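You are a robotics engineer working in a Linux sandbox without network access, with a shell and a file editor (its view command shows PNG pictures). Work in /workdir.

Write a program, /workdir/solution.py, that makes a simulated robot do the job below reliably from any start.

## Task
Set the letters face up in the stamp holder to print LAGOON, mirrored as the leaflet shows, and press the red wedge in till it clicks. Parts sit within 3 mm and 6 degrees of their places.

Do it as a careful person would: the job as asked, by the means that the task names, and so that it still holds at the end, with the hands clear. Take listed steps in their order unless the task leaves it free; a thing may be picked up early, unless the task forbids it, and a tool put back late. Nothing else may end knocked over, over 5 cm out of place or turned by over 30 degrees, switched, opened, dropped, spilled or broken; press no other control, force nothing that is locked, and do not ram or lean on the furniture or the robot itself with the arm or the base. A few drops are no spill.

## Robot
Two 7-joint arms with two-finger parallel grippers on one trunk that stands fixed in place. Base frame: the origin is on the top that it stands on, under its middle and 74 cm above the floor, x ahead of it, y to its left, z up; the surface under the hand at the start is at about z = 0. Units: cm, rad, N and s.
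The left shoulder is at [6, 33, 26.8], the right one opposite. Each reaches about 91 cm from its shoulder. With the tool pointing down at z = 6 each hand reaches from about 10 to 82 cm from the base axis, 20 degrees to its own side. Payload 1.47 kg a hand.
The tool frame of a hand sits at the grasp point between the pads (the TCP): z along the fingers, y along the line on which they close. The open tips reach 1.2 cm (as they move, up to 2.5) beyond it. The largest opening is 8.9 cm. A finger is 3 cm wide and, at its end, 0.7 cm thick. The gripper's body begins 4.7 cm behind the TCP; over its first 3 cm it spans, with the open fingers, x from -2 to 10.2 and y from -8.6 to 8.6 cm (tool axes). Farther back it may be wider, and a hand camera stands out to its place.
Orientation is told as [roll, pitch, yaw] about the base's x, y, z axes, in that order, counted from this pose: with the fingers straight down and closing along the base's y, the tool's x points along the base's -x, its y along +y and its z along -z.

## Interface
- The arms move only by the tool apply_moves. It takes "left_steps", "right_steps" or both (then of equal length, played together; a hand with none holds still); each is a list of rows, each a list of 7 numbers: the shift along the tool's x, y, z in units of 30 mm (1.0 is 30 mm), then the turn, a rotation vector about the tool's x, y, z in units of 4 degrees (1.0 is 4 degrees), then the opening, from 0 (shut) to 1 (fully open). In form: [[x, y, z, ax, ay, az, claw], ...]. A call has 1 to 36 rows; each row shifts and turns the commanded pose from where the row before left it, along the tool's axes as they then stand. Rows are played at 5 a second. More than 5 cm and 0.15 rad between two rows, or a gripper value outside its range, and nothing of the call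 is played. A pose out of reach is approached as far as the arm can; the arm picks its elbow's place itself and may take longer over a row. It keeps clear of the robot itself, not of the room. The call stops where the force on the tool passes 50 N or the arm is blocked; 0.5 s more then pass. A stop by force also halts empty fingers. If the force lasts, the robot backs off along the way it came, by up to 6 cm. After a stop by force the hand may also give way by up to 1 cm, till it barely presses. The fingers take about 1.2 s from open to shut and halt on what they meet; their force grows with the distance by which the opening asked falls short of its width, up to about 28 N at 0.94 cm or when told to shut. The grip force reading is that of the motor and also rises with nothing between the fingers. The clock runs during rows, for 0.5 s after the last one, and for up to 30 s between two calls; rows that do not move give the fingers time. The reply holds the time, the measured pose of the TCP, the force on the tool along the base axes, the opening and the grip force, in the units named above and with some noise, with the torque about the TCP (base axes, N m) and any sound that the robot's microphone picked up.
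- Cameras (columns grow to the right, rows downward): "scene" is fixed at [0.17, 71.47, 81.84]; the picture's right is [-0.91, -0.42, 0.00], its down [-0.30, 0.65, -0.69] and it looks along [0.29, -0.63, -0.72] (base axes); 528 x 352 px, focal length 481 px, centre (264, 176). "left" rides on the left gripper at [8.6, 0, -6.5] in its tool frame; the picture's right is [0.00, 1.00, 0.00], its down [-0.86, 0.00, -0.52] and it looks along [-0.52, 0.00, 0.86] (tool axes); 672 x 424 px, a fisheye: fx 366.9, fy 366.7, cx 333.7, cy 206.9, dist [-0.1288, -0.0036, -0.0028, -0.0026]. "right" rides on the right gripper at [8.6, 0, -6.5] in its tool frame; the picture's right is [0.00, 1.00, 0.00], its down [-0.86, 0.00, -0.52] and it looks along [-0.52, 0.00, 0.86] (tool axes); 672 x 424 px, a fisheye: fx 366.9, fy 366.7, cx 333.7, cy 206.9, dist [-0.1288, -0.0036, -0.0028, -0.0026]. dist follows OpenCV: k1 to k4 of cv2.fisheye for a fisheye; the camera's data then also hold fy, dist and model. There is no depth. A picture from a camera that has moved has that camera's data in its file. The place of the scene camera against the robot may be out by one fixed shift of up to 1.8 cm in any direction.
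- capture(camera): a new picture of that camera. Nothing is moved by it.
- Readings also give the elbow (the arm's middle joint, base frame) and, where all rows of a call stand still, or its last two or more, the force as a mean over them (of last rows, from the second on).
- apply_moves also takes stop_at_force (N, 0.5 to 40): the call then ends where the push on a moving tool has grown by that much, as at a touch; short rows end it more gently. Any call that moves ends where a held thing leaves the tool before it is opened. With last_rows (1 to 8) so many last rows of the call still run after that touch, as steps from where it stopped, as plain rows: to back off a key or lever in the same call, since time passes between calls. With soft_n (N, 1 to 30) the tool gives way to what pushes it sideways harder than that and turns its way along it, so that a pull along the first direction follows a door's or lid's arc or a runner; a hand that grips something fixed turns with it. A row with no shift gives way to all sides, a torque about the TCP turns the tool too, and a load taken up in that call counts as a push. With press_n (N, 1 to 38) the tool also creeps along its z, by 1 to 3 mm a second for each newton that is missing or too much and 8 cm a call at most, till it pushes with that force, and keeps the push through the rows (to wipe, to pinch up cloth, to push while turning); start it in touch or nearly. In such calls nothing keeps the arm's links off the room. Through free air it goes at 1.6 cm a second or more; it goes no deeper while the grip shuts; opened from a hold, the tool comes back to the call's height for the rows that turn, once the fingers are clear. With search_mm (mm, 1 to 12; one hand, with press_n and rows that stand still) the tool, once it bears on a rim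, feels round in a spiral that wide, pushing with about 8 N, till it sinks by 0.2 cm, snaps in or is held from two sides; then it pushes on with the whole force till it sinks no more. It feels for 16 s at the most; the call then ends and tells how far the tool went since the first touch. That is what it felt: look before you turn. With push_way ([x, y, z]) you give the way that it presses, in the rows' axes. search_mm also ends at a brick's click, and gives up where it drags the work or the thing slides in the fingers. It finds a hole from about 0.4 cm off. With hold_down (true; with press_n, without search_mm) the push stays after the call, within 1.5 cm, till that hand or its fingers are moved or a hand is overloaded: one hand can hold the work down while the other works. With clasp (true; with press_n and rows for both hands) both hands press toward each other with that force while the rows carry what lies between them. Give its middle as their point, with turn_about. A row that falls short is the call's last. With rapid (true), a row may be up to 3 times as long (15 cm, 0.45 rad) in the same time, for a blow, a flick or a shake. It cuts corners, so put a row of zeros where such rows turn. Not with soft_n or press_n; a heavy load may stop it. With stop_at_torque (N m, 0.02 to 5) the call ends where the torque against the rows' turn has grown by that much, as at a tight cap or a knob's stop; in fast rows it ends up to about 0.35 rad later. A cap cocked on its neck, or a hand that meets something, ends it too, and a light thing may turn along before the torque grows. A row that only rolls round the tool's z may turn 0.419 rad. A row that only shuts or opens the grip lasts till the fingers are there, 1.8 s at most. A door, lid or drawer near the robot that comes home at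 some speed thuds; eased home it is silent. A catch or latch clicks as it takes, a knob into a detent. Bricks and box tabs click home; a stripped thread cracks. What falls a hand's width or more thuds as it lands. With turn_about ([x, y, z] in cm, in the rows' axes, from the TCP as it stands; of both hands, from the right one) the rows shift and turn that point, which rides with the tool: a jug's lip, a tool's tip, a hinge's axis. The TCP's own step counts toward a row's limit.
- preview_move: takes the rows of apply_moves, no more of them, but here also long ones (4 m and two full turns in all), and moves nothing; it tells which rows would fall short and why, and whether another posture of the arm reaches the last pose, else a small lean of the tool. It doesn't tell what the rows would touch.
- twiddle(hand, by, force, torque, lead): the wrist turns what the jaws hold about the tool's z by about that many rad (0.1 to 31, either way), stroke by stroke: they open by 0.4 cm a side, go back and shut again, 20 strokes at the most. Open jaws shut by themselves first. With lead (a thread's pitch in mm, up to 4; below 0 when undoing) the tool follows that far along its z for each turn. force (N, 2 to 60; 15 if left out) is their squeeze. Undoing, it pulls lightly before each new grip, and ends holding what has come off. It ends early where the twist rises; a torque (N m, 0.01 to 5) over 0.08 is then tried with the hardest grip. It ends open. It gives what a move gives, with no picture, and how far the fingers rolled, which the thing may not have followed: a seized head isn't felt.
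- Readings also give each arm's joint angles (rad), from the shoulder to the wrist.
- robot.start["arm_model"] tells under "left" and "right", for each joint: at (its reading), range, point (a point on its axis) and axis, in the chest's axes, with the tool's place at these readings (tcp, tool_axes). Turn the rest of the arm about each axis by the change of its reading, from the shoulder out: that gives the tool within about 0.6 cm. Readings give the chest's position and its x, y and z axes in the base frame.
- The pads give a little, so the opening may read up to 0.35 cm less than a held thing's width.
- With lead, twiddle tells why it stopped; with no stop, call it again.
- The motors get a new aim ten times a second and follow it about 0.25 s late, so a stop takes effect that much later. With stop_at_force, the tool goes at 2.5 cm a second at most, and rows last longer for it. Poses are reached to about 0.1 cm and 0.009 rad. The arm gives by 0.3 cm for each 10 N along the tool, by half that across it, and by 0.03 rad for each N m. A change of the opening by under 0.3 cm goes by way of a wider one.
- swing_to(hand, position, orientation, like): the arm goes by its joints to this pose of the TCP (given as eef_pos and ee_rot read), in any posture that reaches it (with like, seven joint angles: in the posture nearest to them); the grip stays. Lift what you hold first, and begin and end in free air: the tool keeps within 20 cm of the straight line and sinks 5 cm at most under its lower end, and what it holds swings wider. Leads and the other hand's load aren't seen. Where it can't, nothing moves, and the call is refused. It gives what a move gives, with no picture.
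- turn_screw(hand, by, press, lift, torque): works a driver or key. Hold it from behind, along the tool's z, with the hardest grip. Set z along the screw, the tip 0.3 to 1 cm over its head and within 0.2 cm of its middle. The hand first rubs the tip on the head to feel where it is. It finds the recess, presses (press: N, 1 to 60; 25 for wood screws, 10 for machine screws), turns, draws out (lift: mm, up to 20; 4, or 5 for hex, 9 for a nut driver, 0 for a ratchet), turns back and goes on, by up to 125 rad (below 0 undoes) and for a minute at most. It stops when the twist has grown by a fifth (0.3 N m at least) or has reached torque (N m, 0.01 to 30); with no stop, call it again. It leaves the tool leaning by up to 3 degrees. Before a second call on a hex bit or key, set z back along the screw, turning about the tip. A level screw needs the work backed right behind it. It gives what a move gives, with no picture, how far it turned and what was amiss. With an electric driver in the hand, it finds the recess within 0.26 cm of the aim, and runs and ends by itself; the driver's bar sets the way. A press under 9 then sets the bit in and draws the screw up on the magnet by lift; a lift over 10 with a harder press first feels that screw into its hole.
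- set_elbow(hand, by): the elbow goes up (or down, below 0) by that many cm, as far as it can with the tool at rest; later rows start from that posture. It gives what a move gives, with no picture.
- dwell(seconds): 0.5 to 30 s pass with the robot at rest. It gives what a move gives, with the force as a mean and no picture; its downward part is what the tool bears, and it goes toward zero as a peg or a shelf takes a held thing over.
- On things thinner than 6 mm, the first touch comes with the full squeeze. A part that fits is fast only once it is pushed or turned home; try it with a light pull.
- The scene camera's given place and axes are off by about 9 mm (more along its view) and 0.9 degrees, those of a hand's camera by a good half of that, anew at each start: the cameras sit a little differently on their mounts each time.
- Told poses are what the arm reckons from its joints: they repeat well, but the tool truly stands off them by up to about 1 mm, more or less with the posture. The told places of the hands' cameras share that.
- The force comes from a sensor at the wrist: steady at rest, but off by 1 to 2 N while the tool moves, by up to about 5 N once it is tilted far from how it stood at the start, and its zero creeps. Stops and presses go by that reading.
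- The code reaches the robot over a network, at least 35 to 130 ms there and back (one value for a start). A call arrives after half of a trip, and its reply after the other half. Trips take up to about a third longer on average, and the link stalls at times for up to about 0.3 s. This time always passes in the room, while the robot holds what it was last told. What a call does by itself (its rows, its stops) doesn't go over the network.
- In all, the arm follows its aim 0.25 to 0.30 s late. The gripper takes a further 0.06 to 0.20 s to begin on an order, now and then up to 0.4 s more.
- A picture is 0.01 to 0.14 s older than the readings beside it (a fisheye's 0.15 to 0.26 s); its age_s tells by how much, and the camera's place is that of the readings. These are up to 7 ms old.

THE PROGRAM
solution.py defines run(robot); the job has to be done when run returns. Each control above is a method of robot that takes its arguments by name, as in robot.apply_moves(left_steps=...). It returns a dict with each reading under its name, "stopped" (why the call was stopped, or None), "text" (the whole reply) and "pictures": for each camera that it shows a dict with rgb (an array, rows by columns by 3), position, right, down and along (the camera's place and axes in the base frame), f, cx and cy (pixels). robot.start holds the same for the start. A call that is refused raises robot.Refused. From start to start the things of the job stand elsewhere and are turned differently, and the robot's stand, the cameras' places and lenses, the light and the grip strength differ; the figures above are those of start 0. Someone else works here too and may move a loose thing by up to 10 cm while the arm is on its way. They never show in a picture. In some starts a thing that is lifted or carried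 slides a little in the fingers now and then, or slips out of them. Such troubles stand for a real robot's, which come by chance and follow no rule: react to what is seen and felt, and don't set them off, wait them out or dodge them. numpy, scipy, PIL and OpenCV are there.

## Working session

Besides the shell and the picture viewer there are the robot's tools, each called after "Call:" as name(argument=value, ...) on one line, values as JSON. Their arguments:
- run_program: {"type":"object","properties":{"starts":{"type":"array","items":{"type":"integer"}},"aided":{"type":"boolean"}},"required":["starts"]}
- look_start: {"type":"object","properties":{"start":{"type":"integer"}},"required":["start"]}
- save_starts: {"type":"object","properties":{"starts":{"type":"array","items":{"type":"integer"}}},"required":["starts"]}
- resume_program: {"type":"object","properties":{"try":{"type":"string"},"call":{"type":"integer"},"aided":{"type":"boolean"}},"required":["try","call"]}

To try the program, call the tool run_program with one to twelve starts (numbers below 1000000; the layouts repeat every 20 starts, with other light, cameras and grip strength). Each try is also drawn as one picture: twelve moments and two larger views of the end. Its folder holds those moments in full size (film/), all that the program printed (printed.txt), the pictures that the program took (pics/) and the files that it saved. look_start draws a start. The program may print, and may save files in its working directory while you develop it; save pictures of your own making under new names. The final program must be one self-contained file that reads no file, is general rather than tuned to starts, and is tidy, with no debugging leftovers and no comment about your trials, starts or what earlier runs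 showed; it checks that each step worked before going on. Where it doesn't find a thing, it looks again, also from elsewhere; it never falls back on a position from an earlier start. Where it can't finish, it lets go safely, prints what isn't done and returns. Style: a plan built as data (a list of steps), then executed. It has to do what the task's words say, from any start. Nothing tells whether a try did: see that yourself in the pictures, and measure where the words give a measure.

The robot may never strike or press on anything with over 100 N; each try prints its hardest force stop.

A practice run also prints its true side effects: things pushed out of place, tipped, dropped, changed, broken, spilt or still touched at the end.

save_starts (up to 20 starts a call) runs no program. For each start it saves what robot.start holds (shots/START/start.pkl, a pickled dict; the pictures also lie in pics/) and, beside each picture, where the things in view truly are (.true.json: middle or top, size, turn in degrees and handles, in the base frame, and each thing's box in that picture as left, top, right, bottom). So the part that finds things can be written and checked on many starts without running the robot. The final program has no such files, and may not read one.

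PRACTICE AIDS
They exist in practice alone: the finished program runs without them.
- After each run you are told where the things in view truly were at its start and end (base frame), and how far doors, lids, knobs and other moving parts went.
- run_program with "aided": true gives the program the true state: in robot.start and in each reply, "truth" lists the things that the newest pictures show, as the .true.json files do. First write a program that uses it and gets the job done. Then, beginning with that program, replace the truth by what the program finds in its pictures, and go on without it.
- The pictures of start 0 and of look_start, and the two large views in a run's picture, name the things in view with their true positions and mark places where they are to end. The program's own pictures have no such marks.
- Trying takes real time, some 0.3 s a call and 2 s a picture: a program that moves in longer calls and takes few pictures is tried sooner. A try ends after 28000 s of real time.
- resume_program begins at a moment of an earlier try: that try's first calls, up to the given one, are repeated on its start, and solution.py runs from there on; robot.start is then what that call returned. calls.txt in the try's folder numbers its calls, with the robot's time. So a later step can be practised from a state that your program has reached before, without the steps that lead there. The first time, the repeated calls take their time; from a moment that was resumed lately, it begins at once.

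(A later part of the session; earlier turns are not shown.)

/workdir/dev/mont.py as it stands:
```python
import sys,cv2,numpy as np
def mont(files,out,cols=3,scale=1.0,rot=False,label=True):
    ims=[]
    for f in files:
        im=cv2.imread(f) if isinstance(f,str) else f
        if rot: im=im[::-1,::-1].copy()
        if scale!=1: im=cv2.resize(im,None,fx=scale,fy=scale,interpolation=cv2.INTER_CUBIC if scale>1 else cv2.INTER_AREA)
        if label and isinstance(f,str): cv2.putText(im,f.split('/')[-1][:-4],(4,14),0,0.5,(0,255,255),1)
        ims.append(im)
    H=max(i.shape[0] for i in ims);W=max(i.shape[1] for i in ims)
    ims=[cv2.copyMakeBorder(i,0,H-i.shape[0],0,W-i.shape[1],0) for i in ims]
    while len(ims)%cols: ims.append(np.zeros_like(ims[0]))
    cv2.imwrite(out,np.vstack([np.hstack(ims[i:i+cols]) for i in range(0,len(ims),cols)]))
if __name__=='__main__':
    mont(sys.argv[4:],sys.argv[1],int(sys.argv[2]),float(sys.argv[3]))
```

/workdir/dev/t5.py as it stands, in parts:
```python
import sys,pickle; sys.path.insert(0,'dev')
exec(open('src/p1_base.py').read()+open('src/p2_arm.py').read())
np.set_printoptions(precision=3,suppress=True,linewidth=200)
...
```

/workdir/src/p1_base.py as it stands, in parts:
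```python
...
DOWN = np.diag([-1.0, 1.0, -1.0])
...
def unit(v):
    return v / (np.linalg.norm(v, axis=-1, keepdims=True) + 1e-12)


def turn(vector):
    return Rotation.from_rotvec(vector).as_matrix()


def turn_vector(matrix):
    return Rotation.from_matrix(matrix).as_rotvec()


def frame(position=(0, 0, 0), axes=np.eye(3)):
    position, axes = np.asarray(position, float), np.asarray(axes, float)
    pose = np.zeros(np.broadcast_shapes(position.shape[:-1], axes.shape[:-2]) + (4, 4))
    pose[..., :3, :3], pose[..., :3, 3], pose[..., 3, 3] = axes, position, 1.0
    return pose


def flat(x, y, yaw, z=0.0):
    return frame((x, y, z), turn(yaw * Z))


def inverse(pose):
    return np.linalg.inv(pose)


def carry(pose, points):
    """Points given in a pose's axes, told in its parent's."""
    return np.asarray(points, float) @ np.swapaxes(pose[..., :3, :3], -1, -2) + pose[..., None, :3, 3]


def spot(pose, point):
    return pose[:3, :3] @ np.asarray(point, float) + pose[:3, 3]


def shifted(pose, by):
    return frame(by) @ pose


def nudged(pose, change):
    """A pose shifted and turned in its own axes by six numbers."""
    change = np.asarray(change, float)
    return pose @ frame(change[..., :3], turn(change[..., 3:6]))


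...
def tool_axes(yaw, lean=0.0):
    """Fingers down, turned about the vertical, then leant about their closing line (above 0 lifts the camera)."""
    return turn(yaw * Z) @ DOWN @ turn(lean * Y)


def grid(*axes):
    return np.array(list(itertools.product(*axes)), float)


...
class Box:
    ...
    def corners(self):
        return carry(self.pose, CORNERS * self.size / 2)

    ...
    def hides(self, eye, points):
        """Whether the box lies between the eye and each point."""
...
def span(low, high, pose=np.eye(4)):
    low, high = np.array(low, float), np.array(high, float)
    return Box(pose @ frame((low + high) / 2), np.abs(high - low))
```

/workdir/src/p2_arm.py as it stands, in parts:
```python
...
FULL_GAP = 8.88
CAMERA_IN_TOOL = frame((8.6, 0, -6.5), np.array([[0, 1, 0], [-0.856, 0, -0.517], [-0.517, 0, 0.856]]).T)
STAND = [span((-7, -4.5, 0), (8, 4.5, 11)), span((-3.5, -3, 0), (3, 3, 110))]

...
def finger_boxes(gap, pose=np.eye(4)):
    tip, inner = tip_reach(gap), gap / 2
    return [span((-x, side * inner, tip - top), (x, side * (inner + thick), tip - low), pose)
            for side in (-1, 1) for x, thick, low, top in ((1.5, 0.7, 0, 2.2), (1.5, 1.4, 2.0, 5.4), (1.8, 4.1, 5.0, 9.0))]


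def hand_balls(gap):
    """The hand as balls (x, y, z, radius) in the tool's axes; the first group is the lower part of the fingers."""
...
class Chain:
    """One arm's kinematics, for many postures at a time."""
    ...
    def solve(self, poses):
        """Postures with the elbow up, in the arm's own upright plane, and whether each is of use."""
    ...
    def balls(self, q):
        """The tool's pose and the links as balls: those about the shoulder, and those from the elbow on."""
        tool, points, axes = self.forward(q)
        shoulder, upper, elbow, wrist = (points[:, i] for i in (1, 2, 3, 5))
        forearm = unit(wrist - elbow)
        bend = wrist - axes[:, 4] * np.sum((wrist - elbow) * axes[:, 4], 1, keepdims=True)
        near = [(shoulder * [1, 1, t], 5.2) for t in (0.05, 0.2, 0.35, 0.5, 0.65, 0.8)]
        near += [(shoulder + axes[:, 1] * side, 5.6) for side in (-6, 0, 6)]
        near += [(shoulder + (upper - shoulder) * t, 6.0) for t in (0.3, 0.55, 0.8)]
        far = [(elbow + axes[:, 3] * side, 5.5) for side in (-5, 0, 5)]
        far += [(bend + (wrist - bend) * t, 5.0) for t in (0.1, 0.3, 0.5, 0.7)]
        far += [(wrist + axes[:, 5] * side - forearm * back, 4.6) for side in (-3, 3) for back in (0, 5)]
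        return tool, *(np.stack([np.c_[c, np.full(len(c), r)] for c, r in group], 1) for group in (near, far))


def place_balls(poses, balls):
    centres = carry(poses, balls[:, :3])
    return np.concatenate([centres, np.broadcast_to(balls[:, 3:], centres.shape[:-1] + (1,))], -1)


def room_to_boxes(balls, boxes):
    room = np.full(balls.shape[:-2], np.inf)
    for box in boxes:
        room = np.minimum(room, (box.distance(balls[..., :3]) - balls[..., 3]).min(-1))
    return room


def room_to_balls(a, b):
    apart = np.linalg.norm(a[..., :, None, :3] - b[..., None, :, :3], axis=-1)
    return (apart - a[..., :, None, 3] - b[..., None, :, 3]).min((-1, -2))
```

```bash
cd /workdir; python3 - <<'EOF'
s=open('src/p2_arm.py').read()
s=s.replace("STAND = [span((-7, -4.5, 0), (8, 4.5, 11)), span((-3.5, -3, 0), (3, 3, 110))]",
"STAND = [span((-4.5, -4.5, 0), (4.5, 4.5, 8)), span((-14, -3.5, 6), (7.5, 3.5, 14)),\n         span((-2.5, -2.5, 0), (2.5, 2.5, 90), frame((0.5, 0, 11), turn(-0.28 * Y)))]")
s=s.replace("near = [(shoulder * [1, 1, t], 5.2) for t in (0.05, 0.2, 0.35, 0.5, 0.65, 0.8)]","near = [(shoulder * [1, 1, t], 5.0) for t in (0.15, 0.3, 0.45, 0.6, 0.75)] + [(shoulder * [1, 1, -0.05], 6.6)]")
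s=s.replace("near += [(shoulder + axes[:, 1] * side, 5.6) for side in (-6, 0, 6)]","near += [(shoulder + axes[:, 1] * side + (upper - shoulder) * t, 5.4)\n                 for side, t in ((-1.5, 0), (4, 0), (9, 0), (9, 0.25), (7, 0.45))]")
s=s.replace("near += [(shoulder + (upper - shoulder) * t, 6.0) for t in (0.3, 0.55, 0.8)]","near += [(shoulder + (upper - shoulder) * t, 5.4) for t in (0.5, 0.65, 0.8)]")
open('src/p2_arm.py','w').write(s)
EOF
cat > src/p3_view.py <<'EOF'

# ------------------------------------------------------------------ pictures

class Mount:
    """How a hand camera truly sits, as a correction to its told pose."""

    def __init__(self):
        self.change = np.zeros(6)
        self.known = False


class View:
    """One picture of a hand camera."""

    def __init__(self, picture, mount, tool, gap):
        self.rgb = np.asarray(picture["rgb"], np.float32)
        axes = np.array([picture["right"], picture["down"], picture["along"]], float).T
        self.told = frame(picture["position"], Rotation.from_matrix(axes).as_matrix())
        self.focal = np.array([picture["f"], picture.get("fy", picture["f"])], float)
        self.middle = np.array([picture["cx"], picture["cy"]], float)
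        self.bend = np.array(picture.get("dist", (0, 0, 0, 0)), float)
        self.mount, self.tool, self.gap = mount, tool, gap
        self.smooth = cv2.GaussianBlur(self.rgb, (0, 0), 0.8)
        self.logs = np.log(self.smooth + 12.0)
        self.align()

    def align(self):
        """Takes up the mount's latest correction and marks the pixels that show the room and not the hand."""
        self.pose = nudged(self.told, self.mount.change)
        self.eye = self.pose[:3, 3]
        rows, cols = np.indices(self.rgb.shape[:2])
        free = (np.hypot(cols - self.middle[0], rows - self.middle[1]) < 0.885 * self.focal[0]).astype(np.uint8)
        lattice = grid(*[np.linspace(-0.5, 0.5, 4)] * 3)
        for part in finger_boxes(self.gap, self.tool) + [span((-2.2, -5, -4.6), (2.2, 5, -6), self.tool)]:
            outline = self.pixels(carry(part.pose, lattice * (part.size + 0.12)))
            cv2.fillConvexPoly(free, cv2.convexHull(outline.astype(np.int32)), 0)
        free[:2], free[-2:], free[:, :2], free[:, -2:] = 0, 0, 0, 0
        self.free = free

    def pixels(self, points, pose=None):
        pose = self.pose if pose is None else pose
        local = (np.asarray(points, float) - pose[:3, 3]) @ pose[:3, :3]
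        aside = np.hypot(local[..., 0], local[..., 1]) + 1e-9
        angle = np.arctan2(aside, local[..., 2])
        square = np.minimum(angle, 1.2) ** 2
        bent = angle * np.polyval([*self.bend[::-1], 1.0], square)
        return local[..., :2] * (bent / aside)[..., None] * self.focal + self.middle

    def read(self, image, pixels):
        """An image's values at any array of pixel positions."""
        shape, count = pixels.shape[:-1], int(np.prod(pixels.shape[:-1]))
        sheet = np.zeros((count // 1024 + 1, 1024, 2), np.float32)
        sheet.reshape(-1, 2)[:count] = pixels.reshape(-1, 2)
        values = cv2.remap(image, sheet, None, cv2.INTER_LINEAR)
        return values.reshape((-1,) + image.shape[2:])[:count].reshape(shape + image.shape[2:])

    def shows(self, points, blockers=()):
        points = np.asarray(points, float)
        seen = self.read(self.free, self.pixels(points)) > 0
        for box in blockers:
            seen &= ~box.hides(self.eye, points)
        return seen

    def scale(self, point):
        """Pixels for each cm at a point."""
        offset = point - self.eye
        distance = np.linalg.norm(offset)
        angle = np.arccos(np.clip(offset @ self.pose[:3, 2] / distance, -1, 1))
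        return self.focal[0] / distance * max(1 + 2 * self.bend[0] * angle ** 2, 0.3)


def sheet_points(pose, half_x, half_y, step):
    """A raster over a pose's x-y plane: columns run along x and rows along y."""
    xs, ys = (np.arange(-round(half / step), round(half / step) + 1) * step for half in (half_x, half_y))
    return pose[:3, 3] + xs[None, :, None] * pose[:3, 0] + ys[:, None, None] * pose[:3, 1]

EOF
cat > src/p6_hand.py <<'EOF'

# ------------------------------------------------------------------ driving one arm

ROW_SHIFT = 3.0
ROW_TURN = np.radians(4)


class Hand:
    """One arm: its readings, its moves and the room that it needs."""

    def __init__(self, robot, name, bench):
        self.robot, self.name, self.bench = robot, name, bench
        self.chain = Chain(robot.start, name)
        self.mount = Mount()
        self.other = None
        self.load = None
        self.claw = 1.0
        self.note(robot.start)
        self.aim = self.pose
        self.camera = inverse(self.pose) @ View(robot.start["pictures"][name], self.mount, self.pose, self.gap).told

    def note(self, reply):
        angles = Rotation.from_euler("xyz", reply[self.name + "_ee_rot"])
        self.pose = frame(reply[self.name + "_eef_pos"], angles.as_matrix() @ DOWN)
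        self.q = np.array(reply[self.name + "_joint angles"], float)
        self.gap = float(reply[self.name + "_finger_gap"])
        self.force = np.array(reply[self.name + "_wrist_force"], float)
        self.heard = " ".join(line for line in reply["text"].splitlines() if line.startswith("heard"))
        self.stopped = reply["stopped"] or ""
        self.fell_short = "out of reach" in reply["text"]

    def picture(self):
        self.note(self.robot.dwell(seconds=0.5))
        picture = self.robot.capture(camera=self.name)["pictures"][self.name]
        view = View(picture, self.mount, self.pose, self.gap)
        view.tool = view.told @ inverse(self.camera)
        return view

    # ---- room

    def slack(self, q, boxes, gap=None, load=None, margins=(1.2, 1.5)):
        """For each posture, the room that is left over the margins (of the fingers and load, of all else)."""
        tool, near, far = self.chain.balls(q)
        fingers, body = hand_balls(self.gap if gap is None else gap)
        if load is not None:
            fingers = np.vstack([fingers, np.c_[load.corners(), np.zeros(8)]])
        fingers, body = place_balls(tool, fingers), place_balls(tool, body)
        moving = np.concatenate([body, far], 1)
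        other_tool, other_near, other_far = self.other.chain.balls(self.other.q)
        other = np.concatenate([other_near, other_far, place_balls(other_tool, hand_balls(FULL_GAP)[1])], 1)
        return np.min([room_to_boxes(fingers, boxes) - margins[0],
                       room_to_boxes(moving, boxes) - margins[1],
                       room_to_boxes(np.concatenate([moving, near, fingers[:, ::7]], 1), STAND) - 1.5,
                       room_to_balls(np.concatenate([body[:, :-2], fingers[:, ::7]], 1), near[:, :9]) - 1.0,
                       room_to_balls(np.concatenate([moving, near], 1), other) - 2.0], axis=0)

    def travel_cost(self, q, start=None):
        return (np.abs(q - (self.q if start is None else start)) * [1.5, 1.5, 1, 1, 1, 1, 0.7]).max(-1)

    def route(self, pose, q):
        """Poses with their postures that lead to the goal by swings clear of everything, or None."""
        boxes = self.bench.obstacles()
        inward = -self.bench.holder[:3, 1] if self.bench.holder is not None else -X
        lifts = [np.zeros(3), 5 * Z, 9 * Z + 5 * inward, 18 * Z + 5 * inward, 10 * Z - 6 * inward]
        hubs = [frame(self.chain.shoulder * [1, 1, 0] + turn(bearing * Z) @ (33, 0, height), tool_axes(bearing + yaw))
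                for bearing in self.chain.sense * np.array([0.2, 0.8]) for yaw in (np.pi, 2.0, -2.0) for height in (20, 36)]
        poses = [shifted(end, lift) for end in (self.pose, pose) for lift in lifts] + hubs
        postures, usable = self.chain.solve(np.array(poses))
        first, last = 0, len(lifts)
        postures[first], postures[last], usable[first], usable[last] = self.q, q, True, True
        room = self.slack(postures, boxes, load=self.load)
        least = min(0.0, room[first] - 0.15, room[last] - 0.15)
        nodes = np.flatnonzero(usable & (room >= least))
        cost = np.array([self.travel_cost(postures, start) + 0.5 for start in postures])
        clear = {}

        def is_clear(a, b):
            if (a, b) not in clear:
                shares = np.linspace(0, 1, int(8 + 16 * cost[a, b]))[:, None]
                way = postures[a] + shares * (postures[b] - postures[a])
                clear[a, b] = self.slack(way, boxes, load=self.load).min() >= least
            return clear[a, b]

        between = [n for n in nodes if n not in (first, last)]
        ways = [(first, *via, last) for count in range(3) for via in itertools.permutations(between, count)]
        ways += [(first, a, b, c, last) for a in between if a < last for b in between if b >= 2 * last
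                 for c in between if last < c < 2 * last]
        for way in sorted(ways, key=lambda w: sum(cost[a, b] for a, b in zip(w, w[1:]))):
            legs = list(zip(way, way[1:]))
            if all(clear.get(leg, True) for leg in legs) and all(is_clear(*leg) for leg in legs):
                return [(poses[n], postures[n]) for n in way[1:]]
        return None

    # ---- moves

    def swing(self, pose, q):
        angles = Rotation.from_matrix(pose[:3, :3] @ DOWN).as_euler("xyz")
        self.note(self.robot.swing_to(hand=self.name, position=pose[:3, 3].tolist(), orientation=angles.tolist(),
                                      like=q.tolist()))
        self.aim = self.pose if self.stopped else pose

    def travel(self, pose):
        """Goes through free air to a pose; tells whether it got there."""
        q, usable = self.chain.solve(pose)
        route = self.route(pose, q[0]) if usable[0] else None
        if route is None:
            return False
        try:
            for leg in route:
                self.swing(*leg)
                if self.stopped:
                    return False
        except self.robot.Refused:
            return False
        return np.linalg.norm((self.pose - pose)[:3, 3]) < 0.5

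    def rows(self, pose, step):
        shift, twist = (pose - self.aim)[:3, 3], turn_vector(self.aim[:3, :3].T @ pose[:3, :3])
        count = int(np.clip(np.ceil(max(np.linalg.norm(shift) / step, np.linalg.norm(twist) / 0.1)), 1, 34))
        return [[*((self.aim[:3, :3] @ turn(twist * i / count)).T @ shift / count / ROW_SHIFT).tolist(),
                 *(twist / count / ROW_TURN).tolist(), self.claw] for i in range(count)]

    def line(self, pose, step=2.5, **guards):
        """Goes straight to a pose; tells whether it got there without a stop."""
        self.note(self.robot.apply_moves(**{self.name + "_steps": self.rows(pose, step)}, **guards))
        arrived = not (self.stopped or self.fell_short)
        if arrived:
            self.aim = pose
        elif "force on the tool changed" in self.stopped:
            self.aim = frame(self.pose[:3, 3], pose[:3, :3])
        else:
            self.aim = self.pose
        return arrived

    def can_line(self, *poses):
        """Asks the robot whether it could go straight through these poses."""
        rows, start = [], self.aim
        for pose in poses:
            step = inverse(start) @ pose
            rows.append([*(step[:3, 3] / ROW_SHIFT).tolist(), *(turn_vector(step[:3, :3]) / ROW_TURN).tolist(), self.claw])
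            start = pose
        return "fall short" not in self.robot.preview_move(**{self.name + "_steps": rows})["text"]

    def set_gap(self, gap):
        self.claw = float(np.clip(gap / FULL_GAP, 0, 1))
        self.note(self.robot.apply_moves(**{self.name + "_steps": [[0, 0, 0, 0, 0, 0, self.claw]] * 2}))
        if self.stopped:
            self.aim = self.pose

    # ---- looking

    def look(self, target, side, distance, within=0.5):
        """A picture of a point from about that direction and distance, or None where there is no way to take it."""
        side = unit(np.asarray(side, float))
        axes = np.array([tool_axes(yaw, lean) for yaw, lean in grid(np.radians(np.arange(0, 360, 15)),
                                                                     np.radians([-30, -15, 0, 15, 30, 45]))])
        poses, costs = [], []
        for (across, down), farther in itertools.product(((0, -0.05), (0, -0.3), (0.3, -0.15), (-0.3, -0.15)), (0, 3, 7)):
            rays = axes @ self.camera[:3, :3] @ unit(np.array([across, down, 1.0]))
            off = np.arccos(np.clip(-rays @ side, -1, 1))
            places = target - rays * (distance + farther) - axes @ self.camera[:3, 3]
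            poses.append(frame(places, axes)[off < within])
            costs.append(4 * off[off < within] + 0.12 * farther + np.hypot(across, down))
        poses, costs = np.concatenate(poses), np.concatenate(costs)
        boxes = self.bench.obstacles()
        for batch in np.array_split(np.argsort(costs), max(1, len(costs) // 150)):
            if not len(batch):
                break
            q, usable = self.chain.solve(poses[batch])
            usable &= self.slack(q, boxes, load=self.load) > 0
            usable &= [not any(box.hides(eye, target[None])[0] for box in self.bench.screens())
                       for eye in (poses[batch] @ self.camera)[:, :3, 3]]
            for index in batch[usable][np.argsort((costs[batch] + 0.35 * self.travel_cost(q))[usable])][:4]:
                if self.travel(poses[index]):
                    return self.picture()
        return None

EOF
cat > dev/e5.py <<'EOF'

class Bench:
    def __init__(s): s.holder=None; s.boxes=[]; s.leaf=None
    def obstacles(s):
        if s.holder is None: return [span((-100,-200,-10),(200,200,0)),span((36,-200,0),(200,200,26.5))]
        return [span((-100,-200,-10),(200,200,0)),span((-31,-13,0),(31,13,1.2),s.holder),span((-9.4,-2.9,0),(9.4,2.9,4),s.holder),s.leaf]+s.boxes
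    def screens(s): return [s.leaf] if s.leaf else []
def run(robot):
    import pickle,time
    B=Bench(); R=Hand(robot,'right',B); L=Hand(robot,'left',B); R.other=L; L.other=R
    data=[]; truth={}
    def keep(v,tag):
        if v is None: print('no view',tag); return
        data.append(dict(tag=tag,rgb=v.rgb.astype(np.uint8),told=v.told,tool=v.tool,gap=v.gap,q=R.q))
    for h in (L,R):
        if h.pose[2,3]<33: print(h.line(shifted(h.aim,(33-h.pose[2,3])*Z),4.0))
    print('park',L.travel(frame((18,60,33),tool_axes(np.radians(-20) if L.q[6]*L.chain.sense<0 else np.radians(150)))),L.q)
    print('over',R.travel(frame((30,-12,40),tool_axes(np.radians(0),np.radians(20)))),R.q)
    keep(R.picture(),'over')
    T=robot.capture(camera='right')['truth']
    for t in T+robot.start['truth']: truth[t['name'],tuple(t['centre'])]=t
    T=list(truth.values())
    t=[t for t in T if t['name']=='stamp holder'][0]; B.holder=flat(*t['centre'][:2],np.radians(t['yaw']))
    t=[t for t in T if 'leaflet' in t['name']][0]; F=flat(*t['centre'][:2],np.radians(t['yaw']))@frame((0,-9.65,0),turn(-0.349*X))
    B.leaf=span((-21,0,0),(21,19,28.2),F)
    P=[t for t in T if 'block' in t['name'] or 'wedge' in t['name']]
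    B.boxes=[Box(flat(*t['centre'][:2],0,t['centre'][2]),np.array([3.4,3.4,3.0])) for t in P]
    H=B.holder; t0=time.process_time()
    for side in ((0,-0.6,1),(-0.6,0,1),(0,0.1,1),(0.6,0,1)):
        keep(R.look(spot(H,(0,0,4)),H[:3,:3]@side,20),'cal')
    for x,y in ((24,6),(24,-7),(0,-7),(0,6),(-24,6),(-24,-7)):
        keep(R.look(spot(H,(x,y,2)),Z,27),'survey')
    for t in P:
        odd=t['tilt']!=0
        if odd or t['foot_top_z'][0]<1 or 'wedge' in t['name']:
            c=np.array(t['centre'],float)
            if odd: keep(R.look(c,Z,16,0.4),'top %s'%c)
            for a in ((0,90,180,270) if odd else (180,)):
                keep(R.look(c,(np.cos(np.radians(a)),np.sin(np.radians(a)),1),16,0.5),'side%d %s'%(a,c))
    print('cpu',time.process_time()-t0)
    for t in robot.capture(camera='right')['truth']: truth.setdefault((t['name'],tuple(t['centre'])),t)
    c=robot.start['pictures']['right']
    pickle.dump(dict(views=data,truth=list(truth.values()),cam={k:c[k] for k in ('f','fy','cx','cy','dist')}),open('data.pkl','wb'))
EOF
cat src/p1_base.py src/p2_arm.py src/p3_view.py src/p6_hand.py dev/e5.py > solution.py
```

```text
(no output)
```

Call:
run_program(starts=[9], aided=true)

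```text
start 9: the program ran to its end; ended at 113 s after 94 calls; force stops 0; side effects: none; picture: runs/009_start9/film.png
truly, at the start (base frame, cm): letter l block middle [22.4, 25.9, 1.2], turned -10.0 degrees; letter a block middle [25.3, -27.5, 2.4], turned 46.0 degrees; letter g block middle [19.1, 0.4, 2.4], turned 125.0 degrees; letter o block middle [34.5, -40.7, 1.4], turned -167.0 degrees; letter o block middle [30.5, 27.3, 1.4], turned 166.0 degrees; letter n block middle [38.2, -22.3, 2.4], turned 161.0 degrees; red locking wedge middle [10.7, -21.7, 1.4], turned -97.0 degrees; letter stamp leaflet middle [52.1, -7.4, 13.3], turned -88.0 degrees; stamp holder middle [26.8, -7.0, 2.6], turned -90.0 degrees; stamp project board middle [26.8, -7.0, 1.0], turned -90.0 degrees; letter e block middle [29.3, 19.0, 2.4], turned -90.0 degrees; letter c block middle [23.8, -32.0, 2.4], turned -90.0 degrees; letter m block middle [19.3, 10.5, 2.4], turned -90.0 degrees
truly, at the end (base frame, cm): letter l block middle [22.4, 25.9, 1.2], turned -10.0 degrees; letter a block middle [25.3, -27.5, 2.4], turned 46.0 degrees; letter g block middle [19.1, 0.4, 2.4], turned 125.0 degrees; letter o block middle [26.0, -44.3, 1.4], turned -166.0 degrees; letter o block middle [30.5, 27.3, 1.4], turned 166.0 degrees; letter n block middle [38.2, -22.3, 2.4], turned 161.0 degrees; red locking wedge middle [10.7, -21.7, 1.4], turned -97.0 degrees; letter c block middle [23.8, -32.0, 2.4], turned -90.0 degrees; stamp holder middle [26.8, -7.0, 2.6], turned -90.0 degrees; stamp project board middle [26.8, -7.0, 1.0], turned -90.0 degrees; letter m block middle [19.3, 10.5, 2.4], turned -90.0 degrees; letter stamp leaflet middle [52.1, -7.4, 13.3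], turned -88.0 degrees; folded teal t-shirt middle [39.5, 85.5, 3.1], turned -89.0 degrees
park True [-1.093 -0.628 -0.042  2.306 -0.024  1.464 -1.648]
over True [ 0.562 -0.269  0.     1.805  0.194  1.895 -2.543]
cpu 5.582363407
```

```bash
cd /workdir; P=$(ls -d runs/*/ | tail -1); cat $P/printed.txt | cut -c1-200; python3 dev/mont.py m.png 5 0.6 $(ls $P/pics/*right.png | tail -n +3)
```

```text
park True [-1.093 -0.628 -0.042  2.306 -0.024  1.464 -1.648]
over True [ 0.562 -0.269  0.     1.805  0.194  1.895 -2.543]
cpu 5.582363407
```

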